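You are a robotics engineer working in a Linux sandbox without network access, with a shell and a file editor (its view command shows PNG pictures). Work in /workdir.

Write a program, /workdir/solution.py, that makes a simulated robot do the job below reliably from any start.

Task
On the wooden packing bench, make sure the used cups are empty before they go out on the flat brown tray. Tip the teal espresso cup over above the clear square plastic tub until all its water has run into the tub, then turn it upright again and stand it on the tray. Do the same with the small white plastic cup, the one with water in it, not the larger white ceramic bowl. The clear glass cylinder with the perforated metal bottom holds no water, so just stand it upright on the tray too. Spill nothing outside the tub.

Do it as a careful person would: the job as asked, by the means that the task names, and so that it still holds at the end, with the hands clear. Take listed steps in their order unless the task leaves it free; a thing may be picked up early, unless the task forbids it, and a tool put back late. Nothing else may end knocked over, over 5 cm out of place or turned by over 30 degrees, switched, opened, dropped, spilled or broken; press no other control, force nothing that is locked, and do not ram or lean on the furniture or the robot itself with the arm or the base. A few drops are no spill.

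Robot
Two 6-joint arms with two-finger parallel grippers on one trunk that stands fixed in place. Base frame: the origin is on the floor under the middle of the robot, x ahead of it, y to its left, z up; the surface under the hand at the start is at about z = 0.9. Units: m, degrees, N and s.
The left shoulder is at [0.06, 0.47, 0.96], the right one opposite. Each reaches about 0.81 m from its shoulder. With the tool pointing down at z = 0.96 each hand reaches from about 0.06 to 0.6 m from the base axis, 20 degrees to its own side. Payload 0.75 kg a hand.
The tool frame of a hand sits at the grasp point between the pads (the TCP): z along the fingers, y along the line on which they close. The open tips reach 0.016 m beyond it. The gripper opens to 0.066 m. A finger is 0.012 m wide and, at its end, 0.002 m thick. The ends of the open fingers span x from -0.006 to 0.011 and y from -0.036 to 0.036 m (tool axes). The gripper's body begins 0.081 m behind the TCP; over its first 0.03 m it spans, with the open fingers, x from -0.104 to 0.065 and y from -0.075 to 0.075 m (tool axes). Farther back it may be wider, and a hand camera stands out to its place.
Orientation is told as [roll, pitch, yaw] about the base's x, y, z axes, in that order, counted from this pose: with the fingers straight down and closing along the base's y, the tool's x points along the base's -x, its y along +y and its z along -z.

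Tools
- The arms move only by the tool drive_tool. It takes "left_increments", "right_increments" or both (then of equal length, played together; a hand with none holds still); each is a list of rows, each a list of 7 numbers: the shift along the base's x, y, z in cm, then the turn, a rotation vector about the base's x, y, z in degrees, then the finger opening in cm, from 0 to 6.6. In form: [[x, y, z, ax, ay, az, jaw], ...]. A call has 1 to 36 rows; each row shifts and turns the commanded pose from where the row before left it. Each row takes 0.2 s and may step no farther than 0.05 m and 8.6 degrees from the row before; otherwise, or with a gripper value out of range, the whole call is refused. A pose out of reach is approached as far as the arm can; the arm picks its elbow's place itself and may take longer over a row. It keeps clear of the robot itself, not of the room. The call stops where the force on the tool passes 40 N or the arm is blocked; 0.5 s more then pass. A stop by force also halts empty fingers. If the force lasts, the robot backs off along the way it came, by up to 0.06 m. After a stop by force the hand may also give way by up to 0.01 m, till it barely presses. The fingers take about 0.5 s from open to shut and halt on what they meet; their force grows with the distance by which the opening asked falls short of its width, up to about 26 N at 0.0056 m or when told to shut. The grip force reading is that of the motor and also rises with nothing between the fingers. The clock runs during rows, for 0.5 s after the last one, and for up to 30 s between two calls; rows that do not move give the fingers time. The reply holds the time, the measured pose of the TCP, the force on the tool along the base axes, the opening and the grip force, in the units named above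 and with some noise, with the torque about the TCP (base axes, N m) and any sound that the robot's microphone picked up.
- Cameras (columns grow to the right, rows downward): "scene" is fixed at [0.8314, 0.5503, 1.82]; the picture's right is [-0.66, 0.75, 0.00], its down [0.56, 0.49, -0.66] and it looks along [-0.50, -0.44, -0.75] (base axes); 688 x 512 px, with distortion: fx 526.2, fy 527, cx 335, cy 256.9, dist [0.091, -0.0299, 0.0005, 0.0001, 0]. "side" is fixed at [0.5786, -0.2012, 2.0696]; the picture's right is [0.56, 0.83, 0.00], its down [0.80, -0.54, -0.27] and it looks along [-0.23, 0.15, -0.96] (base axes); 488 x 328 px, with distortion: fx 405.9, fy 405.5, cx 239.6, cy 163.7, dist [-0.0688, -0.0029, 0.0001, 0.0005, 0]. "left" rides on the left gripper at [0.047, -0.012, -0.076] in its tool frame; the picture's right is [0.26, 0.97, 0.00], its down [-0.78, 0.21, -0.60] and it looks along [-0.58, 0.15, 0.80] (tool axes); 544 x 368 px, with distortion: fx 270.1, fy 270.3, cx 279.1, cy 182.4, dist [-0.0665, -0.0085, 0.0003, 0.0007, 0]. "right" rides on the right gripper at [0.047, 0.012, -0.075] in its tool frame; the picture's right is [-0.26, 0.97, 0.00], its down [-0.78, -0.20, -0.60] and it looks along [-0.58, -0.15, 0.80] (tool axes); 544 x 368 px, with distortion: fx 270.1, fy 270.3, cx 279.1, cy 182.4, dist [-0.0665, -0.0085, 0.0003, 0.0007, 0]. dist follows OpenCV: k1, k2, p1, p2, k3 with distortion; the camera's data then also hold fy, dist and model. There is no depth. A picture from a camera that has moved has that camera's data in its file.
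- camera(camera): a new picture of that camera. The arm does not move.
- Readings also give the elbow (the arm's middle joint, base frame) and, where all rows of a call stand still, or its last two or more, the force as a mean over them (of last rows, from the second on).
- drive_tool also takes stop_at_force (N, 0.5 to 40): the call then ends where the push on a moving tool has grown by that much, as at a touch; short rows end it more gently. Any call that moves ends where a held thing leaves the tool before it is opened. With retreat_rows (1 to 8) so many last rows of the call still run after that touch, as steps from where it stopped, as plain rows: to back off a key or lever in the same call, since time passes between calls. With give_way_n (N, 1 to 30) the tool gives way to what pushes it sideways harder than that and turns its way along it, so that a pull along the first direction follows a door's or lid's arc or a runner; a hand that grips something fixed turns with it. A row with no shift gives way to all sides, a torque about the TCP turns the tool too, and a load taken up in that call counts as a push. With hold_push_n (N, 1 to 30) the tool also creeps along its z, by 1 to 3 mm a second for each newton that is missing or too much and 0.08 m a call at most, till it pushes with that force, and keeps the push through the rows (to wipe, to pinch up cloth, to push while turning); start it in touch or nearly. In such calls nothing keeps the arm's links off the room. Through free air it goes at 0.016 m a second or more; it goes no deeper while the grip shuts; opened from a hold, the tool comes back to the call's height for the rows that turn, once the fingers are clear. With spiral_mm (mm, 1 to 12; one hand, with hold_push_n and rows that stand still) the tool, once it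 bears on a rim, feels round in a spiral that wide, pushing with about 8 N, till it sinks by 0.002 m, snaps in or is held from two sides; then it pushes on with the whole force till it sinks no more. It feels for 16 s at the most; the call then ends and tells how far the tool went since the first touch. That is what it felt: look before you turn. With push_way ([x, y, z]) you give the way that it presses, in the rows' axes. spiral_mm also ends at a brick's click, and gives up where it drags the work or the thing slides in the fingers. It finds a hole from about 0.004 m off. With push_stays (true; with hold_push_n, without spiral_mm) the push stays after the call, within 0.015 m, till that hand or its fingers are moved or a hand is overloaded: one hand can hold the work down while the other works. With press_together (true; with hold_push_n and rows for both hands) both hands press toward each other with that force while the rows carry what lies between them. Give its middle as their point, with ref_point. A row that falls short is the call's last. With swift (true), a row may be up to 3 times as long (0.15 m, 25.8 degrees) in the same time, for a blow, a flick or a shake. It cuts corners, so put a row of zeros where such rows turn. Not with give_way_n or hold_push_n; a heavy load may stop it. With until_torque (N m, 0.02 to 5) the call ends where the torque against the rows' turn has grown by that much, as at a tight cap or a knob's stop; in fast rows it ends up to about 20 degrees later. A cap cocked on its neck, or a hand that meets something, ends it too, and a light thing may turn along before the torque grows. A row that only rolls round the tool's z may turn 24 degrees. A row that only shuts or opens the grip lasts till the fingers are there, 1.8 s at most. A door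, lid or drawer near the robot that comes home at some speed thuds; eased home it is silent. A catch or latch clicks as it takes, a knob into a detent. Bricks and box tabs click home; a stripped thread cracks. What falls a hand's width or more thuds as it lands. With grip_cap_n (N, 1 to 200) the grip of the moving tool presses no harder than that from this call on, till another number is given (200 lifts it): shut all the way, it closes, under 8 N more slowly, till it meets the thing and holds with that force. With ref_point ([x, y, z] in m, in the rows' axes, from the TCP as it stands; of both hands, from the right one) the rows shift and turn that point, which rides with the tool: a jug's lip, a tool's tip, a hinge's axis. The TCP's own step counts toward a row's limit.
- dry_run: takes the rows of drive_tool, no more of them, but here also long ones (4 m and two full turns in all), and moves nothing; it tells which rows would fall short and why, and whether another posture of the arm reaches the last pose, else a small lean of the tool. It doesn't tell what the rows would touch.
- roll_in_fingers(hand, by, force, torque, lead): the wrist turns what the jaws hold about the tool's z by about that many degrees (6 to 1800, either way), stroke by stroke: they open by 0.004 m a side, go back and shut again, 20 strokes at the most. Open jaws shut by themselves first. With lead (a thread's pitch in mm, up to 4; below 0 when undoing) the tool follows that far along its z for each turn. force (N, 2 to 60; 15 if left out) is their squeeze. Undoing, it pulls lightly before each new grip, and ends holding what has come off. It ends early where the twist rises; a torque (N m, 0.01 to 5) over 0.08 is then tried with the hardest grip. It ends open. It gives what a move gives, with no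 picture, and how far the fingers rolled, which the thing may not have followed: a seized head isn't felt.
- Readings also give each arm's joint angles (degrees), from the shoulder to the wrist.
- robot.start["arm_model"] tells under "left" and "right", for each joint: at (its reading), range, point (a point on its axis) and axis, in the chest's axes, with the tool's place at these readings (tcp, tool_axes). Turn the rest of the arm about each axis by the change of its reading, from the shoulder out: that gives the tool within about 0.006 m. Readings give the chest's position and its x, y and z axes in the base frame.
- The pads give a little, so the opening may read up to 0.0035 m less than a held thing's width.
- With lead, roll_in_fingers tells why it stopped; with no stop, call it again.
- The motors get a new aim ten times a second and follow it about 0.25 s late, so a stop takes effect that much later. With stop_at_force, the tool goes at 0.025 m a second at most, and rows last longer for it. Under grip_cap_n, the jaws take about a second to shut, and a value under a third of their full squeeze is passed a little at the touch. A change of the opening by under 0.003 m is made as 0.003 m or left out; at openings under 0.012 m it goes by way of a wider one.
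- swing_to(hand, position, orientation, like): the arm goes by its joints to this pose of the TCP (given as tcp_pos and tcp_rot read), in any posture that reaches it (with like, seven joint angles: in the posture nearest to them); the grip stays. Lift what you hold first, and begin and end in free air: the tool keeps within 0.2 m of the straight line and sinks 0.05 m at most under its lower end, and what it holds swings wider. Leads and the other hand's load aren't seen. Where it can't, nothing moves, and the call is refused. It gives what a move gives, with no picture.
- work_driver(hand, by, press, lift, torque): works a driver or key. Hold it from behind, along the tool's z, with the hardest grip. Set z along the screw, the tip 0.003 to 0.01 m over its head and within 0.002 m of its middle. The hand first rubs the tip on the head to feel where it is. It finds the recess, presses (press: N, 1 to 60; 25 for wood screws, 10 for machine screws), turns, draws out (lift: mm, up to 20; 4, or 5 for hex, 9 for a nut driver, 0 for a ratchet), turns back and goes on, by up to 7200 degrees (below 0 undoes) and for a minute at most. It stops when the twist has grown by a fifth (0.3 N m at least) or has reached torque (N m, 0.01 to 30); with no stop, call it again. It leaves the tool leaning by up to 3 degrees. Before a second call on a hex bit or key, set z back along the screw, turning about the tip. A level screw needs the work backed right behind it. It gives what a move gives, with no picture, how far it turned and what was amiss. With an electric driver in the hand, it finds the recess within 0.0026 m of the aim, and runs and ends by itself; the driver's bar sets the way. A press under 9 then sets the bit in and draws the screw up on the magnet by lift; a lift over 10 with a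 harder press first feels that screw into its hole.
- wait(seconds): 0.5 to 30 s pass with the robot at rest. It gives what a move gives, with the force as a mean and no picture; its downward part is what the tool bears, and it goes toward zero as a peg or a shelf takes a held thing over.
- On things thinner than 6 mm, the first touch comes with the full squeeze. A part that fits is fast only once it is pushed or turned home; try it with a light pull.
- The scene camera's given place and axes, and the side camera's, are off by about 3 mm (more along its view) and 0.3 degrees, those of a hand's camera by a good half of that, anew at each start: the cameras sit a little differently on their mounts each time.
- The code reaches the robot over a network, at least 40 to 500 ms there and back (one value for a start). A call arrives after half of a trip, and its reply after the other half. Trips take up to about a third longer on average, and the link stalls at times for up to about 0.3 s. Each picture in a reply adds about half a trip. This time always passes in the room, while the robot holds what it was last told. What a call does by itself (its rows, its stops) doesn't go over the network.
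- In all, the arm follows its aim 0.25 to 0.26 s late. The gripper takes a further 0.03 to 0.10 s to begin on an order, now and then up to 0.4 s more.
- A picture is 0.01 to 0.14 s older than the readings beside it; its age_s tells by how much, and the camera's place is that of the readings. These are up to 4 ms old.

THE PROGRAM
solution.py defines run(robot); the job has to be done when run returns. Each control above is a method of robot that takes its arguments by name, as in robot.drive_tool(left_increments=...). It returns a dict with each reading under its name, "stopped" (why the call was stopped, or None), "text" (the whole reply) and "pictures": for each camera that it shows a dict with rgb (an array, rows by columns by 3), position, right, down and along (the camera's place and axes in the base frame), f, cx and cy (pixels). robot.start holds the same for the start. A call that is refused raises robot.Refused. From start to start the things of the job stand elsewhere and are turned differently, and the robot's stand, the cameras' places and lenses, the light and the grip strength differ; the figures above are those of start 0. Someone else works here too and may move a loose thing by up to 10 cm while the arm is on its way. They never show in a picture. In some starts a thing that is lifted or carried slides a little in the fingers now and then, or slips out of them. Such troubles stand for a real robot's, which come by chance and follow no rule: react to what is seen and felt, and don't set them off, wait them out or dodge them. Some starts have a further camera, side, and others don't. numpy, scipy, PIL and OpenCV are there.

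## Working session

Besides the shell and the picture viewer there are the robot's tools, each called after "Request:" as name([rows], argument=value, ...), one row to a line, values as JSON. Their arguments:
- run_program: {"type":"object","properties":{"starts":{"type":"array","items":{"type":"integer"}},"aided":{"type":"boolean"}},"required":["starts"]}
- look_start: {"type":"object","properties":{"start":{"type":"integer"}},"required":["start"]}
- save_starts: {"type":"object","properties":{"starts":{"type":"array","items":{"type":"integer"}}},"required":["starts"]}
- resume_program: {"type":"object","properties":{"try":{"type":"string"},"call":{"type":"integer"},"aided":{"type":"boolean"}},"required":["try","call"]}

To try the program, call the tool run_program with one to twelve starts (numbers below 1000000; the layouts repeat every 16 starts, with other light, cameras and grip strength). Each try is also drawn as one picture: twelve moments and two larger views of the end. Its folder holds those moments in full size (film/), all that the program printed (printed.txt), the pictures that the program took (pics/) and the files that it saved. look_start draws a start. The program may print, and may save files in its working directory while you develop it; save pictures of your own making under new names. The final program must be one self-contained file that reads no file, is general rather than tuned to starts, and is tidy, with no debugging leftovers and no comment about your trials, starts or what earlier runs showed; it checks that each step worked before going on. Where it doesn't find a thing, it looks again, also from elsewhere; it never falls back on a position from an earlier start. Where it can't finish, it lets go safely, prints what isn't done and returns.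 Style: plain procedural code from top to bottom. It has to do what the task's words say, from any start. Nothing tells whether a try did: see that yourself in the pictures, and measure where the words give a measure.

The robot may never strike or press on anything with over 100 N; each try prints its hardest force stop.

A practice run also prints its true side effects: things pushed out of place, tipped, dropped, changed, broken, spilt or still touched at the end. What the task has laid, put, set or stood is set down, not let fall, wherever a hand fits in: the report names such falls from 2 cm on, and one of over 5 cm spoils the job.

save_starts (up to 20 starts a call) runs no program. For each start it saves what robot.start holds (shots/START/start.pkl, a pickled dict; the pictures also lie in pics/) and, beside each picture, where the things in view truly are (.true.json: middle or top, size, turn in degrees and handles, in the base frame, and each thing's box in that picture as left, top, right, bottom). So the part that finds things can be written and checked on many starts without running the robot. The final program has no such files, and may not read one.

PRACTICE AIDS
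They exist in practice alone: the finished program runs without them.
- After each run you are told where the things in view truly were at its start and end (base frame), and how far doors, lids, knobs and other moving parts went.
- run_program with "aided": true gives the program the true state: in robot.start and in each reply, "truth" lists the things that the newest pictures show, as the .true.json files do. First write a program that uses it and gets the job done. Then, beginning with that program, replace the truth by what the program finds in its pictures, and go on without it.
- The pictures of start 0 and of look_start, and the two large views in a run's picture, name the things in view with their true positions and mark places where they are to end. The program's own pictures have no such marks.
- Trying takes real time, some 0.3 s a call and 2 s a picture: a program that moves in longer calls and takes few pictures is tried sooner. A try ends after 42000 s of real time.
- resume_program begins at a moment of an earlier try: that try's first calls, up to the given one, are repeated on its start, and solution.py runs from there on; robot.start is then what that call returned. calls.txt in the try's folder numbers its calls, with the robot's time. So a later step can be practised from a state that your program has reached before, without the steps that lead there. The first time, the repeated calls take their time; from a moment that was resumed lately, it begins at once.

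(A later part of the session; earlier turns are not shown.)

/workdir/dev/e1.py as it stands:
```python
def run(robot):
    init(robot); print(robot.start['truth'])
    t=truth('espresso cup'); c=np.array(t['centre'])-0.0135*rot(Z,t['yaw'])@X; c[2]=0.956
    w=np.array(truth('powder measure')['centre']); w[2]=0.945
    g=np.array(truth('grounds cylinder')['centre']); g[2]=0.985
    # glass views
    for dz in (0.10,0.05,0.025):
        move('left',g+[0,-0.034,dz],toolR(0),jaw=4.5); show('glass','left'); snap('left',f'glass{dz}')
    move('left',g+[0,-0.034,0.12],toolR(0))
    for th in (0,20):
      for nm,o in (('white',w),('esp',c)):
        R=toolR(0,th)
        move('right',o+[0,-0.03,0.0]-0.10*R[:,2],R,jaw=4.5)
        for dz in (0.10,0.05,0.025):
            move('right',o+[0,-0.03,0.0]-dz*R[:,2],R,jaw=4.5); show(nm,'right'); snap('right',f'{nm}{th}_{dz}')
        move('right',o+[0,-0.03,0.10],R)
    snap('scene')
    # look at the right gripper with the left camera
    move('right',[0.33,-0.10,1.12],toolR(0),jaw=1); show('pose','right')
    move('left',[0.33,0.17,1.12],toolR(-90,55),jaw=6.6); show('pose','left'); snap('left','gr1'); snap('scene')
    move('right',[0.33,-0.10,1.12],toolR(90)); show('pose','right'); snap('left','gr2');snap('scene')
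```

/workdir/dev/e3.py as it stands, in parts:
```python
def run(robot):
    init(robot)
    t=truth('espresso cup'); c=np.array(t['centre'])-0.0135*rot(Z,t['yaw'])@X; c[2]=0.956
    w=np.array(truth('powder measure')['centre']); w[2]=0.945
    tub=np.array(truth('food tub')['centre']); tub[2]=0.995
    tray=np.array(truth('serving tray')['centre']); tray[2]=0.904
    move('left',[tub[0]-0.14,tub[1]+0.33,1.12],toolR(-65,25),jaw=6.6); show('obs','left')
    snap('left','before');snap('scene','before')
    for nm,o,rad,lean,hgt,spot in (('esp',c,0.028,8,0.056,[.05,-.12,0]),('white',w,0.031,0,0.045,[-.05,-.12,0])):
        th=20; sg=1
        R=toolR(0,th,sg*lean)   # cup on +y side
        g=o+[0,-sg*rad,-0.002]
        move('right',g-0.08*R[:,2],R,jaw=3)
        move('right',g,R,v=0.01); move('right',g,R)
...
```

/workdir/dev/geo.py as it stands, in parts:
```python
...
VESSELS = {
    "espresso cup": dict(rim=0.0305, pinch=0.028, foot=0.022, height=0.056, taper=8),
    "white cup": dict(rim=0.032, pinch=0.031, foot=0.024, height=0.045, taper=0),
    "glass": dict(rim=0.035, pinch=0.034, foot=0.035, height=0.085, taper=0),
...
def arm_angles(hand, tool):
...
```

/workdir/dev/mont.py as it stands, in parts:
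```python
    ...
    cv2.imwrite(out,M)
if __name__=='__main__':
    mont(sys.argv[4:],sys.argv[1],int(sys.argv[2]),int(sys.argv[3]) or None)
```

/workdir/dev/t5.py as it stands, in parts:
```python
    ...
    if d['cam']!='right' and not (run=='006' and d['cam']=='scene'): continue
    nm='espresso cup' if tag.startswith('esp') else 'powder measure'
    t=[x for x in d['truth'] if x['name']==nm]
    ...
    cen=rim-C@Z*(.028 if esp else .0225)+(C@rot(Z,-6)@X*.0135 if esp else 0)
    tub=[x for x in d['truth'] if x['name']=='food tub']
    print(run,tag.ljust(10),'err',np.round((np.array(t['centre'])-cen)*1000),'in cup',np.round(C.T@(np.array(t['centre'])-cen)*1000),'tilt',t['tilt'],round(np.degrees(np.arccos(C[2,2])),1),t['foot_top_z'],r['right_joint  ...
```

```bash
cd /workdir/dev; cat > p0_head.py <<'E'
"""Empty two cups into a tub, then stand them and a glass cylinder on a tray.

Poses are 4x4 matrices in the base frame (metres); angles are in degrees. A vessel's
pose sits at the middle of its rim with z along its axis; while it stands, x points
along its handle. The cups are too wide for the jaws, so every vessel is pinched by
its wall.
"""
import cv2
import numpy as np
from scipy import ndimage, optimize
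from scipy.spatial.transform import Rotation, Slerp

X, Y, Z = 0, 1, 2
DOWN = np.diag([-1.0, 1.0, -1.0, 1.0])
SHOULDER = {"left": np.array([0.06, 0.47, 0.96]), "right": np.array([0.06, -0.47, 0.96])}
UPPER_ARM, FOREARM, HAND = 0.3058, 0.3, 0.1997

BENCH = 0.9
TUB_TOP, TUB_HALF, TUB_FOOT_HALF, TUB_CORNER = 0.995, 0.0725, 0.055, 0.025
TRAY_HALF, TRAY_FLOOR, TRAY_TOP = np.array([0.135, 0.18]), 0.904, 0.916
# Radii, height, the wall's taper, the handle's length and the slant of the pinching hand.
VESSELS = {
    "espresso cup": dict(rim=0.0305, wall=0.028, foot=0.022, height=0.056, taper=8, handle=0.027, slant=30),
    "white cup": dict(rim=0.032, wall=0.031, foot=0.024, height=0.045, taper=0, handle=0, slant=30),
    "glass": dict(rim=0.035, wall=0.034, foot=0.035, height=0.085, taper=0, handle=0, slant=0),
}

JAW_WIDE, JAW_AJAR = 0.066, 0.034
LIP_FROM_PINCH = 120
# The lip stays as deep in the tub as the hand allows, so that the water does not splash out.
POUR_TILT = [0, 30, 50, 62, 75, 90, 108]
POUR_LIP_Z = [1.0, 0.975, 0.96, 0.956, 0.961, 0.974, 0.99]
DRY_TILT = 38
TOO_COSTLY = 40


# ---------------------------------------------------------------- geometry

def shift(x=0.0, y=0.0, z=0.0):
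    xyz = np.stack(np.broadcast_arrays(x, y, z), -1)
    out = np.tile(np.eye(4), xyz.shape[:-1] + (1, 1))
    out[..., :3, 3] = xyz
    return out


def turn(axis, degrees):
    angle = np.radians(degrees)
    out = np.tile(np.eye(4), np.shape(angle) + (1, 1))
    i, j = (axis + 1) % 3, (axis + 2) % 3
    out[..., i, i] = out[..., j, j] = np.cos(angle)
    out[..., j, i], out[..., i, j] = np.sin(angle), -np.sin(angle)
    return out


def apply(pose, points):
    """Points (n, 3) given in the frames `pose` (..., 4, 4), as (..., n, 3) outside of them."""
    return points @ np.swapaxes(pose[..., :3, :3], -1, -2) + pose[..., None, :3, 3]


def local(pose, points):
    return (points - pose[:3, 3]) @ pose[:3, :3]


def circle(radius, z=0.0, count=24):
    angle = np.arange(count) * 2 * np.pi / count
    return np.stack([radius * np.cos(angle), radius * np.sin(angle), np.full(count, z)], -1)


def wrap(degrees):
    return (degrees + 180) % 360 - 180


def bearing(vector):
    return np.degrees(np.arctan2(vector[..., 1], vector[..., 0]))


def box_distance(xy, half, corner):
    """Signed distance from the outline of a rounded rectangle."""
    q = np.abs(xy) - half + corner
    return np.linalg.norm(np.maximum(q, 0), axis=-1) + np.minimum(q.max(-1), 0) - corner


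E
cat > p2_plan.py <<'E'
# ---------------------------------------------------------------- planning

def strain(hand, tool):
    """Cost of tool poses that take the arm near a joint limit, full stretch or a singularity."""
    axis = tool[..., :3, Z]
    wrist = tool[..., :3, 3] - HAND * axis - SHOULDER[hand]
    reach = np.linalg.norm(wrist, axis=-1)
    waist = np.arctan2(wrist[..., Y], wrist[..., X])
    cosine = (FOREARM**2 + reach**2 - UPPER_ARM**2) / (2 * FOREARM * reach)
    slope = np.arcsin(wrist[..., Z] / reach) - np.arccos(np.minimum(cosine, 1))
    forearm = np.stack([np.cos(slope) * np.cos(waist), np.cos(slope) * np.sin(waist), np.sin(slope)], -1)
    sideways = np.stack([-np.sin(waist), np.cos(waist), 0 * waist], -1)
    hinge = np.cross(forearm, axis)
    roll = np.degrees(np.arctan2((axis * sideways).sum(-1), (axis * np.cross(sideways, forearm)).sum(-1)))
    bend = np.degrees(np.arccos(np.clip((forearm * axis).sum(-1), -1, 1)))
    twist = np.degrees(np.arctan2((tool[..., :3, X] * hinge).sum(-1), (tool[..., :3, Y] * hinge).sum(-1)))
    excess = [(reach - 0.53) / 0.025, (reach - 0.58) / 0.005,
              (0.17 - np.linalg.norm(wrist[..., :2], axis=-1)) / 0.04,
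              (np.abs(roll) - 120) / 10, (np.abs(twist) - 125) / 9, (bend - 110) / 3.5, (32 - bend) / 7]
    return (np.maximum(excess, 0) ** 2).sum(0)


def hand_balls(jaw):
    """The hand as balls (x, y, z, radius) in the tool frame: fingers, rail, camera, bracket, wrist."""
    balls = [(0, side * jaw / 2, 0.016 - back, 0.003 + 0.4 * back)
             for side in (-1, 1) for back in (0.005, 0.018, 0.032, 0.048, 0.066)]
    balls += [(x, y, -0.095, 0.02) for x in (-0.01, 0.01) for y in (-0.06, -0.03, 0, 0.03, 0.06)]
    balls += [(0.048, 0, -0.087, 0.026), (-0.05, 0, -0.118, 0.028), (-0.092, 0, -0.118, 0.028)]
    balls += [(0, 0, z, 0.04) for z in (-0.135, -0.17, -0.205)]
    return np.array(balls)


def outline(name):
    """Points on a vessel's rim, foot and handle, in its own frame."""
    v = VESSELS[name]
    handle = [(v["rim"] + v["handle"], 0, -0.008), (v["foot"] + v["handle"], 0, -0.8 * v["height"])]
    return np.vstack([circle(v["rim"], 0, 8), circle(v["foot"], -v["height"], 8), handle])


def loaded_balls(name, hold):
    """The shut hand with a vessel in it; `hold` is the tool's pose in the vessel's frame."""
    points = local(hold, outline(name))
    return np.vstack([hand_balls(0.004), np.column_stack([points, np.full(len(points), 0.002)])])


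def clearance(tool, balls, things):
    """Least distance between the balls, riding on each tool pose, and the things."""
    points = apply(tool, balls[:, :3])
    height = points[..., Z]
    nearest = np.full(height.shape, 1.0)
    for name, pose in things.items():
        xy = local(pose, points)[..., :2]
        if name == "tub":
            half = np.interp(height, [BENCH, TUB_TOP], [TUB_FOOT_HALF, TUB_HALF])
            across, top = box_distance(xy, half[..., None], TUB_CORNER), TUB_TOP
        elif name in VESSELS:
            middle = VESSELS[name]["handle"] / 2
            across = np.maximum(np.linalg.norm(xy - [middle, 0], axis=-1) - VESSELS[name]["rim"] - middle, 0)
            top = pose[Z, 3]
        else:
            continue
        nearest = np.minimum(nearest, np.hypot(across, np.maximum(height - top, 0)))
    return (nearest - balls[:, 3]).min(-1)


def awkwardness(hand, tool, balls, things):
    """Cost of tool poses: the arm's strain and too little room round the hand."""
    return strain(hand, tool) + (np.maximum(0.035 - clearance(tool, balls, things), 0) / 0.008) ** 2


def pinch(name, side, azimuth):
    """The tool's pose in a vessel's frame when it pinches the wall at `azimuth`.

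    With side 1 the vessel is on the hand's left, with -1 on its right.
    """
    v = VESSELS[name]
    return (turn(Z, azimuth) @ shift(v["wall"], 0, -0.003) @ turn(Y, v["taper"])
            @ turn(Z, 90 * side) @ turn(Y, -v["slant"]) @ DOWN)


def pouring(name, hold, tub, heading, tilt):
    """Tool poses that tip the held cup by `tilt` toward `heading`, in the middle of the tub."""
    side = np.sign(local(hold, np.zeros(3))[Y])
    lip = bearing(hold[:3, 3]) + side * LIP_FROM_PINCH
    cup = turn(Y, tilt) @ shift(-VESSELS[name]["rim"]) @ turn(Z, -lip)
    points = apply(cup, outline(name))
    middle = (points.min(-2) + points.max(-2)) / 2
    lip_z = np.interp(tilt, POUR_TILT, POUR_LIP_Z)
    return shift(*tub[:2, 3]) @ turn(Z, heading) @ shift(-middle[..., X], -middle[..., Y], lip_z) @ cup @ hold


def plan_pour(hand, name, hold, things):
    """Cost, heading at the pour, and the tool's pose above the tub where the cup goes in."""
    balls, tub = loaded_balls(name, hold), things["tub"]
    headings = np.arange(-180, 180, 7.5)
    tool = pouring(name, hold, tub, headings[:, None], np.linspace(DRY_TILT, POUR_TILT[-1], 6))
    costs = awkwardness(hand, tool, balls, things)
    costs = costs.max(1) + 0.2 * costs.mean(1)
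    heading = headings[costs.argmin()]
    swings = np.arange(-60, 61, 10)
    rise = TUB_TOP + VESSELS[name]["height"] + 0.03 - POUR_LIP_Z[0]
    entries = shift(z=rise) @ pouring(name, hold, tub, heading + swings, 0)
    entry_costs = strain(hand, entries) + (swings / 50) ** 2
    best = entry_costs.argmin()
    return costs.min() + entry_costs[best], heading, swings[best], entries[best]


def plan_stand(hand, name, hold, things, keep_free=None):
    """Cost and tool pose of the best way to stand the held vessel on the tray."""
    v = VESSELS[name]
    room = TRAY_HALF - v["foot"] - 0.024
    grid = np.meshgrid(np.linspace(-room[X], room[X], 11), np.linspace(-room[Y], room[Y], 14))
    xy = np.stack(grid, -1).reshape(-1, 2)
    spots = apply(things["tray"], np.column_stack([xy, 0 * xy[:, 0]]))
    outward = spots - SHOULDER[hand]
    distance = np.linalg.norm(outward[:, :2], axis=-1)
    costs = (np.maximum(0.03 - (room - np.abs(xy)), 0) / 0.025) ** 2 @ np.ones(2) + 6 * distance
    if keep_free is not None:
        costs += (np.maximum(0.115 - np.linalg.norm(spots[:, :2] - keep_free, axis=-1), 0) / 0.012) ** 2
    swings = np.arange(-60, 61, 15)
    headings = bearing(outward)[:, None] + swings - bearing(-hold[:3, X])
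    tool = shift(spots[:, X, None], spots[:, Y, None], TRAY_FLOOR + v["height"]) @ turn(Z, headings) @ hold
    costs = costs[:, None] + (swings / 60) ** 2 + awkwardness(hand, shift(z=0.01) @ tool, loaded_balls(name, hold), things)
    best = np.unravel_index(costs.argmin(), costs.shape)
    return costs[best], tool[best]


def plan_pinch(hand, name, things, full):
    """The hold that suits the pick-up and all that follows it, or None."""
    others = {key: pose for key, pose in things.items() if key != name}
    azimuths = np.arange(-180, 180, 7.5)
    options = []
    for side in (1, -1):
        holds = pinch(name, side, azimuths)
        tool = things[name] @ holds
        costs = np.max([awkwardness(hand, tool @ shift(z=-back), hand_balls(JAW_AJAR), others)
                        for back in (0, 0.04, 0.08)], 0) + strain(hand, shift(z=0.08) @ tool)
        costs += (wrap(bearing(-tool[:, :3, X]) - bearing(things[name][:3, 3] - SHOULDER[hand])) / 60) ** 2
        if VESSELS[name]["handle"]:
            for used in (azimuths, azimuths + side * LIP_FROM_PINCH) if full else (azimuths,):
                costs += (np.maximum(75 - np.abs(wrap(used)), 0) / 10) ** 2
        hold = holds[costs.argmin()]
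        later = plan_stand(hand, name, hold, others)[0] + (plan_pour(hand, name, hold, others)[0] if full else 0)
        options.append((costs.min() + later, costs.min(), hold))
    _, cost, hold = min(options, key=lambda option: option[0])
    return hold if cost < TOO_COSTLY else None


def plan_route(hand, start, goal, balls, things):
    """Tool poses from start to goal that rise just enough to clear what stands between."""
    t = np.linspace(0, 1, 25)
    lifts = np.arange(0, 0.2, 0.0125)
    spin = Rotation.from_matrix(goal[:3, :3] @ start[:3, :3].T).as_rotvec()
    spins = [spin] if np.linalg.norm(spin) < 1.5 else [spin, spin * (1 - 2 * np.pi / np.linalg.norm(spin))]
    way = goal[:3, 3] - start[:3, 3]
    options = []
    for spin in spins:
        for bow in (0, -0.2, 0.2, -0.45, 0.45):
            route = np.tile(np.eye(4), (len(t), 1, 1))
            route[:, :3, :3] = Rotation.from_rotvec(t[:, None] * spin).as_matrix() @ start[:3, :3]
            route[:, :3, 3] = start[:3, 3] + np.outer(t, way) + np.outer(bow * np.sin(np.pi * t), [-way[Y], way[X], 0])
            raised = shift(z=lifts)[:, None] @ route
            room = clearance(raised, balls, things)
            wanted = np.minimum(0.028, np.interp(t, [0, 0.15, 0.85, 1], [room[0, 0] - 0.001, 0.1, 0.1, room[0, -1] - 0.001]))
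            low = (apply(raised, balls[:, :3])[..., Z] - balls[:, 3]).min(-1) < TRAY_TOP + 0.012
            lift = np.where((room < wanted) | low, lifts[:, None] + lifts[1], 0).max(0)
            height = route[:, Z, 3] + lift
            height = np.minimum(np.maximum.accumulate(height), np.maximum.accumulate(height[::-1])[::-1])
            route[:, Z, 3] = np.maximum(height, ndimage.uniform_filter1d(height, 3))
            options.append((strain(hand, route).max() + 4 * abs(bow) + 20 * lift.max() + np.linalg.norm(spin), route))
    return [*min(options, key=lambda option: option[0])[1], goal]


E
cat > tp.py <<'E'
import json,glob,time,sys
exec(open('p0_head.py').read()+open('p2_plan.py').read())
import geo
np.set_printoptions(precision=3,suppress=True,linewidth=220)
NAMES={'espresso cup':'espresso cup','powder measure':'white cup','scoop cup':'white cup','grounds cylinder':'glass','food tub':'tub','serving tray':'tray'}
def from_truth(ts):
    W={}
    for t in ts:
        n=NAMES.get(t['name'])
        if n in VESSELS: W[n]=shift(*t['centre'][:2],t['foot_top_z'][1])@turn(Z,t['yaw'])@shift(-VESSELS[n]['handle']/2)
        elif n: W[n]=shift(*t['centre'][:2],BENCH)@turn(Z,t['yaw']-(90 if n=='tray' else 0))
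    return W
def world(s):
    W={}
    for f in glob.glob(f'/workdir/shots/{s}/pics/*.true.json'): W.update(from_truth(json.load(open(f))['things']))
    return W
def rep(tag,h,T,B,W):
    T=np.array(T).reshape(-1,4,4); a=np.array(geo.arm_angles(h,T))
    print('    %-6s reach %.3f roll %4d..%4d bend %3d..%3d twist %4d..%4d clr %.3f strain %.1f'%(tag,a[0].max(),a[2].min(),a[2].max(),a[3].min(),a[3].max(),a[4].min(),a[4].max(),clearance(T,B,W).min(),strain(h,T).max()),T[-1,:3,3],'zmax %.3f'%T[:,2,3].max())
if __name__=='__main__':
  for s in map(int,sys.argv[1:]):
    W=world(s); print('start',s); t0=time.time()
    cur={h:shift(.3,SHOULDER[h][1],1.158)@DOWN for h in SHOULDER}
    for n,h in (('espresso cup','right'),('white cup','right'),('glass','left')):
        full=n!='glass'
        hold=plan_pinch(h,n,W,full); G=W[n]@hold; O={k:v for k,v in W.items() if k!=n}; B=loaded_balls(n,hold)
        print('  ',n,'side',np.sign(local(hold,np.zeros(3))[1]),'az %.0f'%bearing(hold[:3,3]))
        rep('go',h,plan_route(h,cur[h],G@shift(z=-.08),hand_balls(JAW_WIDE),W),hand_balls(JAW_WIDE),W)
        rep('grasp',h,G,hand_balls(JAW_AJAR),O); p=G
        if full:
            c,hd,sw,E=plan_pour(h,n,hold,O)
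            rep('carry',h,plan_route(h,G,E,B,O),B,O)
            f=np.arange(0,109,6); rep('pour%d'%sw,h,pouring(n,hold,O['tub'],hd+sw*np.maximum(1-f/DRY_TILT,0),f),B,O); p=E
        kf=None
        if n=='espresso cup':
            h2=pinch('white cup',1,0); kf=(plan_stand(h,'white cup',h2,{k:W[k] for k in('tub','tray')})[1]@np.linalg.inv(h2))[:2,3]
        c,P=plan_stand(h,n,hold,O,kf); rep('stand',h,plan_route(h,p,shift(z=.02)@P,B,O),B,O)
        W[n]=P@np.linalg.inv(hold); cur[h]=P@shift(z=-.06); print('     spot',local(W['tray'],W[n][:3,3])[:2],'cost %.1f'%c)
    print('  time',time.time()-t0)
E
python3 tp.py 7 15 0 1
```

```text
start 7
   espresso cup side 1.0 az 75
    go     reach 0.510 roll    0..  22 bend  99..108 twist -118..   0 clr 0.052 strain 0.0 [ 0.385 -0.263  1.022] zmax 1.158
    grasp  reach 0.455 roll   22..  22 bend  91.. 91 twist -120..-120 clr 0.058 strain 0.0 [ 0.346 -0.248  0.953] zmax 0.953
    carry  reach 0.625 roll   22..  34 bend  95..113 twist -118.. -53 clr 0.029 strain 96.4 [ 0.457 -0.051  1.078] zmax 1.088
    pour-60 reach 0.613 roll -110..  30 bend  32..109 twist -116.. -21 clr 0.016 strain 53.2 [ 0.407 -0.05   1.033] zmax 1.033
    stand  reach 0.625 roll  -15..  32 bend  68..109 twist  -53..  47 clr 0.016 strain 96.4 [0.438 0.059 0.977] zmax 1.090
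     spot [ 0.    -0.134] cost 26.8
   white cup side -1.0 az 60
    go     reach 0.582 roll  -16..   4 bend  45.. 73 twist   -9..  48 clr 0.010 strain 4.6 [ 0.436 -0.229  1.011] zmax 1.048
    grasp  reach 0.417 roll    5..   5 bend  35.. 35 twist   -9..  -9 clr 0.035 strain 0.0 [ 0.468 -0.205  0.942] zmax 0.942
    carry  reach 0.547 roll  -12..   4 bend  41.. 67 twist   -8..  25 clr 0.030 strain 0.5 [ 0.423 -0.04   1.067] zmax 1.077
    pour60 reach 0.577 roll  -14..  84 bend  54.. 80 twist   29..  76 clr 0.022 strain 3.6 [ 0.473 -0.073  1.036] zmax 1.036
    stand  reach 0.599 roll  -12..  16 bend  55.. 78 twist  -34..  25 clr 0.018 strain 21.2 [0.312 0.126 0.966] zmax 1.079
     spot [-0.087 -0.091] cost 17.6
   glass side 1.0 az 60
    go     reach 0.465 roll    0..   0 bend  89..108 twist   -3..   0 clr 0.061 strain 0.0 [0.407 0.426 1.062] zmax 1.158
    grasp  reach 0.414 roll    0..   0 bend  74.. 74 twist   -3..  -3 clr 0.227 strain 0.0 [0.407 0.426 0.982] zmax 0.982
    stand  reach 0.448 roll    0..   0 bend  80.. 82 twist   -5..  -3 clr 0.113 strain 0.0 [0.369 0.274 1.006] zmax 1.024
     spot [-0.046  0.084] cost 2.2
  time 0.4106166362762451
start 15
   espresso cup side -1.0 az -75
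    go     reach 0.465 roll  -31..   0 bend  67..108 twist    0..  64 clr 0.052 strain 0.0 [ 0.375 -0.372  1.022] zmax 1.158
    grasp  reach 0.339 roll  -35.. -35 bend  52.. 52 twist   66..  66 clr 0.063 strain 0.0 [ 0.408 -0.396  0.953] zmax 0.953
    carry  reach 0.544 roll  -32.. -24 bend  58.. 77 twist   38..  61 clr 0.029 strain 0.3 [ 0.465 -0.13   1.078] zmax 1.089
    pour40 reach 0.555 roll  -27..  76 bend  63.. 93 twist   40..  63 clr 0.020 strain 1.0 [ 0.492 -0.164  1.033] zmax 1.033
    stand  reach 0.576 roll  -24..   6 bend  56.. 76 twist  -28..  38 clr 0.028 strain 3.4 [0.406 0.069 0.977] zmax 1.090
     spot [-0.036  0.134] cost 8.3
   white cup side -1.0 az 165
    go     reach 0.555 roll    7..  30 bend  54.. 64 twist  -75.. -29 clr 0.028 strain 1.0 [ 0.419 -0.307  1.011] zmax 1.048
    grasp  reach 0.392 roll   33..  33 bend  51.. 51 twist  -77.. -77 clr 0.034 strain 0.0 [ 0.429 -0.269  0.942] zmax 0.942
    carry  reach 0.541 roll  -24..  28 bend  58.. 75 twist  -67..  54 clr 0.025 strain 0.2 [ 0.459 -0.122  1.067] zmax 1.078
    pour20 reach 0.540 roll  -26..  79 bend  64.. 95 twist   43..  60 clr 0.023 strain 0.2 [ 0.493 -0.154  1.036] zmax 1.036
    stand  reach 0.550 roll  -24..   8 bend  49.. 75 twist  -17..  54 clr 0.028 strain 0.7 [0.298 0.094 0.966] zmax 1.079
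     spot [0.07  0.112] cost 4.7
   glass side 1.0 az -75
    go     reach 0.465 roll    0..   0 bend  89..108 twist   -6..   0 clr 0.061 strain 0.0 [0.354 0.424 1.062] zmax 1.158
    grasp  reach 0.371 roll    0..   0 bend  73.. 73 twist   -6..  -6 clr 0.256 strain 0.0 [0.354 0.424 0.982] zmax 0.982
    stand  reach 0.436 roll    0..   0 bend  79.. 82 twist   -7..  -5 clr 0.128 strain 0.0 [0.338 0.255 1.006] zmax 1.024
     spot [ 0.046 -0.084] cost 2.1
  time 0.3548929691314697
start 0
   espresso cup side -1.0 az -68
    go     reach 0.475 roll  -22..   0 bend  95..108 twist    0.. 118 clr 0.052 strain 0.0 [ 0.297 -0.214  1.022] zmax 1.158
    grasp  reach 0.419 roll  -23.. -23 bend  87.. 87 twist  119.. 119 clr 0.035 strain 0.0 [ 0.308 -0.254  0.953] zmax 0.953
    carry  reach 0.568 roll  -31.. -23 bend  79.. 95 twist   34.. 117 clr 0.028 strain 2.3 [ 0.469 -0.086  1.078] zmax 1.088
    pour60 reach 0.585 roll  -25..  83 bend  65.. 90 twist   37..  82 clr 0.018 strain 5.9 [ 0.493 -0.129  1.033] zmax 1.033
    stand  reach 0.577 roll  -23..  -3 bend  58.. 79 twist   -8..  34 clr 0.029 strain 3.6 [0.408 0.068 0.977] zmax 1.090
     spot [ 0.053 -0.113] cost 7.2
   white cup side -1.0 az 128
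    go     reach 0.554 roll  -17..  -4 bend  46.. 58 twist   -7..  32 clr 0.028 strain 0.9 [ 0.358 -0.325  1.011] zmax 1.035
    grasp  reach 0.315 roll  -19.. -19 bend  33.. 33 twist   34..  34 clr 0.087 strain 0.0 [ 0.397 -0.319  0.942] zmax 0.942
    carry  reach 0.542 roll  -18.. -15 bend  40.. 68 twist   30..  37 clr 0.029 strain 0.2 [ 0.452 -0.081  1.067] zmax 1.078
    pour50 reach 0.566 roll  -17..  83 bend  55.. 84 twist   36..  70 clr 0.021 strain 2.0 [ 0.497 -0.116  1.036] zmax 1.036
    stand  reach 0.542 roll  -15..  -2 bend  49.. 68 twist    4..  32 clr 0.030 strain 0.2 [0.282 0.091 0.966] zmax 1.079
     spot [-0.07  -0.091] cost 3.9
   glass side 1.0 az -180
    go     reach 0.468 roll    0..   0 bend  90..108 twist   -5..   0 clr 0.061 strain 0.0 [0.416 0.497 1.062] zmax 1.158
    grasp  reach 0.420 roll    0..   0 bend  75.. 75 twist   -5..  -5 clr 0.344 strain 0.0 [0.416 0.497 0.982] zmax 0.982
    stand  reach 0.441 roll    0..   0 bend  79.. 82 twist   -6..  -4 clr 0.109 strain 0.0 [0.313 0.227 1.006] zmax 1.024
     spot [-0.046  0.084] cost 2.1
  time 0.35678696632385254
start 1
   espresso cup side -1.0 az -135
    go     reach 0.465 roll    0..  29 bend  62..108 twist  -83..   0 clr 0.056 strain 0.0 [ 0.457 -0.494  1.022] zmax 1.158
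    grasp  reach 0.393 roll   32..  32 bend  49.. 49 twist  -85.. -85 clr 0.033 strain 0.0 [ 0.488 -0.467  0.953] zmax 0.953
    carry  reach 0.557 roll  -23..  28 bend  50.. 77 twist  -80..  33 clr 0.029 strain 1.1 [ 0.553 -0.226  1.078] zmax 1.088
    pour60 reach 0.585 roll  -25..  81 bend  62.. 89 twist   39..  78 clr 0.017 strain 5.6 [ 0.583 -0.292  1.033] zmax 1.033
    stand  reach 0.557 roll  -23..  -4 bend  51.. 77 twist   -7..  33 clr 0.028 strain 1.1 [ 0.512 -0.075  0.977] zmax 1.090
     spot [ 0.053 -0.113] cost 4.2
   white cup side 1.0 az -82
    go     reach 0.517 roll   -4..   7 bend  45.. 53 twist  -13..  -4 clr 0.029 strain 0.0 [ 0.486 -0.435  1.011] zmax 1.048
    grasp  reach 0.399 roll    8..   8 bend  34.. 34 twist  -14.. -14 clr 0.035 strain 0.0 [ 0.525 -0.426  0.942] zmax 0.942
    carry  reach 0.540 roll    5..  19 bend  49.. 71 twist  -41.. -11 clr 0.029 strain 0.2 [ 0.571 -0.284  1.067] zmax 1.078
    pour-60 reach 0.557 roll  -92..  21 bend  54.. 77 twist  -89.. -33 clr 0.022 strain 1.2 [ 0.545 -0.23   1.036] zmax 1.036
    stand  reach 0.540 roll  -10..  19 bend  44.. 71 twist  -41..  19 clr 0.028 strain 0.2 [ 0.444 -0.098  0.966] zmax 1.079
     spot [-0.052 -0.091] cost 3.3
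   glass side -1.0 az -15
    go     reach 0.512 roll    0..   0 bend  93..108 twist    0..   5 clr 0.061 strain 0.0 [0.468 0.407 1.062] zmax 1.158
    grasp  reach 0.469 roll    0..   0 bend  78.. 78 twist    5..   5 clr 0.388 strain 0.0 [0.468 0.407 0.982] zmax 0.982
    stand  reach 0.548 roll    0..   0 bend  85.. 92 twist  -26..   5 clr 0.125 strain 0.5 [0.427 0.155 1.006] zmax 1.024
     spot [-0.061  0.102] cost 3.9
  time 0.3495826721191406
```

```bash
cd /workdir/dev; python3 - <<'E'
s=open('p2_plan.py').read()
a=s.index('def plan_pour'); b=s.index('def plan_stand')
s=s[:a]+'''def plan_pour(hand, name, hold, things):
    """Cost of the easiest pour, its heading at each of POUR_TILT, and the pose above the tub before it."""
    headings = np.arange(-180, 180, 7.5)
    tool = pouring(name, hold, things["tub"], headings, np.array(POUR_TILT)[:, None])
    entries = shift(z=TUB_TOP + VESSELS[name]["height"] + 0.03 - POUR_LIP_Z[0]) @ tool[0]
    costs = awkwardness(hand, tool, loaded_balls(name, hold), things)
    swing = wrap(headings[:, None] - headings)
    total, sources = costs[0] + 2 * strain(hand, entries), []
    for cost, step in zip(costs[1:], np.diff(POUR_TILT)):
        through = total + 0.4 * (swing / step) ** 2
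        sources.append(through.argmin(1))
        total = through.min(1) + cost
    chosen = [total.argmin()]
    for source in sources[::-1]:
        chosen.insert(0, source[chosen[0]])
    return total.min() / 3, np.unwrap(headings[chosen], period=360), entries[chosen[0]]


'''+s[b:]
s=s.replace("awkwardness(hand, shift(z=0.01) @ tool, loaded_balls(name, hold), things)","awkwardness(hand, tool, loaded_balls(name, hold), things)\n    costs += strain(hand, shift(z=0.025) @ tool)")
s=s.replace("np.linspace(-room[X], room[X], 11), np.linspace(-room[Y], room[Y], 14)","np.linspace(-room[X], room[X], 13), np.linspace(-room[Y], room[Y], 17)")
open('p2_plan.py','w').write(s)
s=open('tp.py').read()
s=s.replace("c,hd,sw,E=plan_pour","c,hd,E=plan_pour").replace("rep('pour%d'%sw,h,pouring(n,hold,O['tub'],hd+sw*np.maximum(1-f/DRY_TILT,0),f),B,O); p=E","rep('pour',h,pouring(n,hold,O['tub'],np.interp(f,POUR_TILT,hd),f),B,O); p=E; print('     hd',hd-bearing(O['tub'][:3,3]-SHOULDER[h]))").replace("P@shift(z=-.06)","shift(z=.04)@P")
open('tp.py','w').write(s)
E
python3 tp.py 7 15 0 1 | grep -v 'go \|glass'; python3 tp.py $(seq 0 15) > /tmp/tp.txt; grep -c . /tmp/tp.txt; awk '/start/{s=$2} /side/{n=$1} /reach/{for(i=1;i<=NF;i++){if($i=="clr")c=$(i+1); if($i=="strain")t=$(i+1)}; if(c<0.017||t>2.5)print s,n,$0}' /tmp/tp.txt
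```

```text
start 7
   espresso cup side -1.0 az -165
    grasp  reach 0.286 roll   31..  31 bend  43.. 43 twist  -80.. -80 clr 0.132 strain 0.0 [ 0.302 -0.269  0.953] zmax 0.953
    carry  reach 0.553 roll   26..  29 bend  51.. 85 twist  -83.. -74 clr 0.030 strain 0.8 [ 0.402 -0.081  1.078] zmax 1.089
    pour   reach 0.592 roll -107..  30 bend  46..109 twist -132.. -85 clr 0.017 strain 12.2 [ 0.428 -0.112  1.033] zmax 1.033
     hd [ 43.242  80.742 110.742 118.242 133.242 148.242 155.742]
    stand  reach 0.589 roll   -3..  28 bend  61.. 85 twist  -83..  -8 clr 0.020 strain 8.7 [0.389 0.097 0.977] zmax 1.090
     spot [-0.015 -0.134] cost 39.0
   white cup side -1.0 az 60
    grasp  reach 0.417 roll    5..   5 bend  35.. 35 twist   -9..  -9 clr 0.035 strain 0.0 [ 0.468 -0.205  0.942] zmax 0.942
    carry  reach 0.547 roll  -12..   4 bend  41.. 67 twist   -8..  25 clr 0.030 strain 0.5 [ 0.423 -0.04   1.067] zmax 1.077
    pour   reach 0.578 roll  -14..  84 bend  54.. 81 twist   29..  78 clr 0.022 strain 3.6 [ 0.473 -0.073  1.036] zmax 1.036
     hd [ -46.758  -99.258 -114.258 -114.258 -106.758 -106.758 -106.758]
    stand  reach 0.582 roll  -12..  -1 bend  56.. 68 twist    3..  25 clr 0.015 strain 4.6 [0.315 0.118 0.966] zmax 1.075
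     spot [-0.087 -0.116] cost 18.1
    grasp  reach 0.414 roll    0..   0 bend  74.. 74 twist   -3..  -3 clr 0.248 strain 0.0 [0.407 0.426 0.982] zmax 0.982
    stand  reach 0.442 roll    0..   0 bend  79.. 82 twist   -5..  -3 clr 0.142 strain 0.0 [0.364 0.28  1.006] zmax 1.024
     spot [-0.051  0.091] cost 2.2
  time 0.4295783042907715
start 15
   espresso cup side -1.0 az -75
    grasp  reach 0.339 roll  -35.. -35 bend  52.. 52 twist   66..  66 clr 0.063 strain 0.0 [ 0.408 -0.396  0.953] zmax 0.953
    carry  reach 0.520 roll  -32.. -16 bend  57.. 68 twist   17..  61 clr 0.029 strain 0.0 [ 0.457 -0.129  1.078] zmax 1.089
    pour   reach 0.556 roll  -19..  76 bend  51.. 93 twist   22..  58 clr 0.020 strain 1.1 [ 0.492 -0.164  1.033] zmax 1.033
     hd [-38.537 -83.537 -98.537 -98.537 -98.537 -98.537 -98.537]
    stand  reach 0.573 roll  -16..   6 bend  55.. 68 twist  -29..  17 clr 0.030 strain 2.9 [0.4   0.069 0.977] zmax 1.090
     spot [-0.03   0.134] cost 10.6
   white cup side 1.0 az -60
    grasp  reach 0.382 roll   10..  10 bend  33.. 33 twist  -18.. -18 clr 0.035 strain 0.0 [ 0.475 -0.303  0.942] zmax 0.942
    carry  reach 0.534 roll    7..  22 bend  49.. 73 twist  -49.. -14 clr 0.025 strain 0.0 [ 0.488 -0.161  1.067] zmax 1.078
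    pour   reach 0.537 roll  -87..  24 bend  60.. 76 twist  -65.. -34 clr 0.022 strain 0.1 [ 0.452 -0.119  1.036] zmax 1.036
     hd [ 66.463  88.963 103.963 111.463 111.463 111.463 111.463]
    stand  reach 0.543 roll  -18..  22 bend  57.. 73 twist  -49..  39 clr 0.031 strain 0.3 [0.329 0.06  0.966] zmax 1.079
     spot [0.087 0.116] cost 5.8
    grasp  reach 0.371 roll    0..   0 bend  73.. 73 twist   -6..  -6 clr 0.260 strain 0.0 [0.354 0.424 0.982] zmax 0.982
    stand  reach 0.430 roll    0..   0 bend  79.. 82 twist   -7..  -5 clr 0.141 strain 0.0 [0.333 0.262 1.006] zmax 1.024
     spot [ 0.051 -0.091] cost 2.1
  time 0.4079861640930176
start 0
   espresso cup side -1.0 az -68
    grasp  reach 0.419 roll  -23.. -23 bend  87.. 87 twist  119.. 119 clr 0.035 strain 0.0 [ 0.308 -0.254  0.953] zmax 0.953
    carry  reach 0.536 roll  -31..  -8 bend  64.. 93 twist    1.. 117 clr 0.029 strain 0.1 [ 0.456 -0.087  1.078] zmax 1.088
    pour   reach 0.584 roll  -11..  77 bend  49.. 90 twist    4..  76 clr 0.020 strain 5.3 [ 0.497 -0.121  1.033] zmax 1.033
     hd [ -26.774  -86.774 -116.774 -116.774 -109.274 -109.274 -101.774]
    stand  reach 0.568 roll   -8..  -4 bend  56.. 69 twist   -7..   1 clr 0.029 strain 2.3 [0.399 0.064 0.977] zmax 1.090
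     spot [ 0.044 -0.117] cost 8.7
   white cup side -1.0 az 128
    grasp  reach 0.315 roll  -19.. -19 bend  33.. 33 twist   34..  34 clr 0.087 strain 0.0 [ 0.397 -0.319  0.942] zmax 0.942
    carry  reach 0.539 roll  -18.. -14 bend  40.. 67 twist   29..  35 clr 0.029 strain 0.1 [ 0.451 -0.081  1.067] zmax 1.078
    pour   reach 0.566 roll  -16..  83 bend  54.. 84 twist   33..  72 clr 0.021 strain 2.0 [ 0.497 -0.116  1.036] zmax 1.036
     hd [ -49.274  -94.274 -109.274 -109.274 -101.774 -101.774 -101.774]
    stand  reach 0.549 roll  -14..  -2 bend  50.. 68 twist    4..  29 clr 0.029 strain 0.6 [0.279 0.084 0.966] zmax 1.079
     spot [-0.073 -0.099] cost 4.0
    grasp  reach 0.420 roll    0..   0 bend  75.. 75 twist   -5..  -5 clr 0.347 strain 0.0 [0.416 0.497 0.982] zmax 0.982
    stand  reach 0.441 roll    0..   0 bend  79.. 82 twist   -5..  -4 clr 0.123 strain 0.0 [0.308 0.234 1.006] zmax 1.024
     spot [-0.051  0.091] cost 2.1
  time 0.42235589027404785
start 1
   espresso cup side 1.0 az 60
    grasp  reach 0.509 roll   30..  30 bend  82.. 82 twist  -88.. -88 clr 0.048 strain 0.0 [ 0.537 -0.492  0.953] zmax 0.953
    carry  reach 0.535 roll   15..  30 bend  67.. 90 twist  -84.. -14 clr 0.028 strain 0.0 [ 0.567 -0.278  1.078] zmax 1.088
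    pour   reach 0.574 roll  -89..  17 bend  52.. 87 twist  -82.. -19 clr 0.020 strain 3.1 [ 0.535 -0.231  1.033] zmax 1.033
     hd [ 37.129 112.129 119.629 127.129 127.129 127.129 127.129]
    stand  reach 0.540 roll   -7..  15 bend  51.. 67 twist  -14..  30 clr 0.028 strain 0.2 [0.42  0.013 0.977] zmax 1.090
     spot [-0.074  0.017] cost 4.4
   white cup side 1.0 az -82
    grasp  reach 0.399 roll    8..   8 bend  34.. 34 twist  -14.. -14 clr 0.035 strain 0.0 [ 0.525 -0.426  0.942] zmax 0.942
    carry  reach 0.540 roll    5..  19 bend  49.. 71 twist  -41.. -11 clr 0.029 strain 0.2 [ 0.571 -0.284  1.067] zmax 1.078
    pour   reach 0.556 roll  -92..  21 bend  44.. 76 twist  -92.. -33 clr 0.022 strain 1.1 [ 0.545 -0.23   1.036] zmax 1.036
     hd [ 59.629 104.629 127.129 134.629 127.129 127.129 119.629]
    stand  reach 0.540 roll  -10..  19 bend  44.. 71 twist  -41..  19 clr 0.030 strain 0.2 [ 0.453 -0.106  0.966] zmax 1.079
     spot [-0.043 -0.099] cost 3.4
    grasp  reach 0.469 roll    0..   0 bend  78.. 78 twist    5..   5 clr 0.287 strain 0.0 [0.468 0.407 0.982] zmax 0.982
    stand  reach 0.544 roll    0..   0 bend  85.. 91 twist  -26..   5 clr 0.041 strain 0.3 [0.436 0.174 1.006] zmax 1.024
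     spot [-0.051  0.121] cost 4.9
  time 0.3946096897125244
368
0 espresso     pour   reach 0.584 roll  -11..  77 bend  49.. 90 twist    4..  76 clr 0.020 strain 5.3 [ 0.497 -0.121  1.033] zmax 1.033
0 white     go     reach 0.572 roll  -17..  -3 bend  46.. 61 twist   -8..  32 clr 0.025 strain 2.8 [ 0.358 -0.325  1.011] zmax 1.043
1 espresso     pour   reach 0.574 roll  -89..  17 bend  52.. 87 twist  -82.. -19 clr 0.020 strain 3.1 [ 0.535 -0.231  1.033] zmax 1.033
4 espresso     pour   reach 0.574 roll  -25..  86 bend  56..103 twist   69.. 132 clr 0.017 strain 3.2 [ 0.51  -0.287  1.033] zmax 1.033
7 espresso     pour   reach 0.592 roll -107..  30 bend  46..109 twist -132.. -85 clr 0.017 strain 12.2 [ 0.428 -0.112  1.033] zmax 1.033
7 espresso     stand  reach 0.589 roll   -3..  28 bend  61.. 85 twist  -83..  -8 clr 0.020 strain 8.7 [0.389 0.097 0.977] zmax 1.090
7 white     go     reach 0.593 roll   -3..   4 bend  45.. 68 twist   -9..  -3 clr 0.030 strain 12.6 [ 0.436 -0.229  1.011] zmax 1.052
7 white     pour   reach 0.578 roll  -14..  84 bend  54.. 81 twist   29..  78 clr 0.022 strain 3.6 [ 0.473 -0.073  1.036] zmax 1.036
7 white     stand  reach 0.582 roll  -12..  -1 bend  56.. 68 twist    3..  25 clr 0.015 strain 4.6 [0.315 0.118 0.966] zmax 1.075
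11 espresso     pour   reach 0.578 roll  -16..  78 bend  52.. 88 twist   17..  76 clr 0.019 strain 3.7 [ 0.482 -0.115  1.033] zmax 1.033
11 espresso     stand  reach 0.574 roll  -16.. -13 bend  60.. 74 twist   12..  17 clr 0.030 strain 3.2 [0.403 0.054 0.977] zmax 1.090
11 white     go     reach 0.573 roll  -13..  11 bend  44.. 64 twist  -22..  11 clr 0.026 strain 2.9 [ 0.391 -0.301  1.011] zmax 1.052
13 glass     stand  reach 0.609 roll    0..   0 bend  87..121 twist  -58.. -10 clr 0.005 strain 53.6 [0.457 0.124 1.006] zmax 1.080
15 espresso     stand  reach 0.573 roll  -16..   6 bend  55.. 68 twist  -29..  17 clr 0.030 strain 2.9 [0.4   0.069 0.977] zmax 1.090
15 white     go     reach 0.577 roll    4..   9 bend  45.. 63 twist  -28.. -14 clr 0.026 strain 3.5 [ 0.441 -0.323  1.011] zmax 1.046
```

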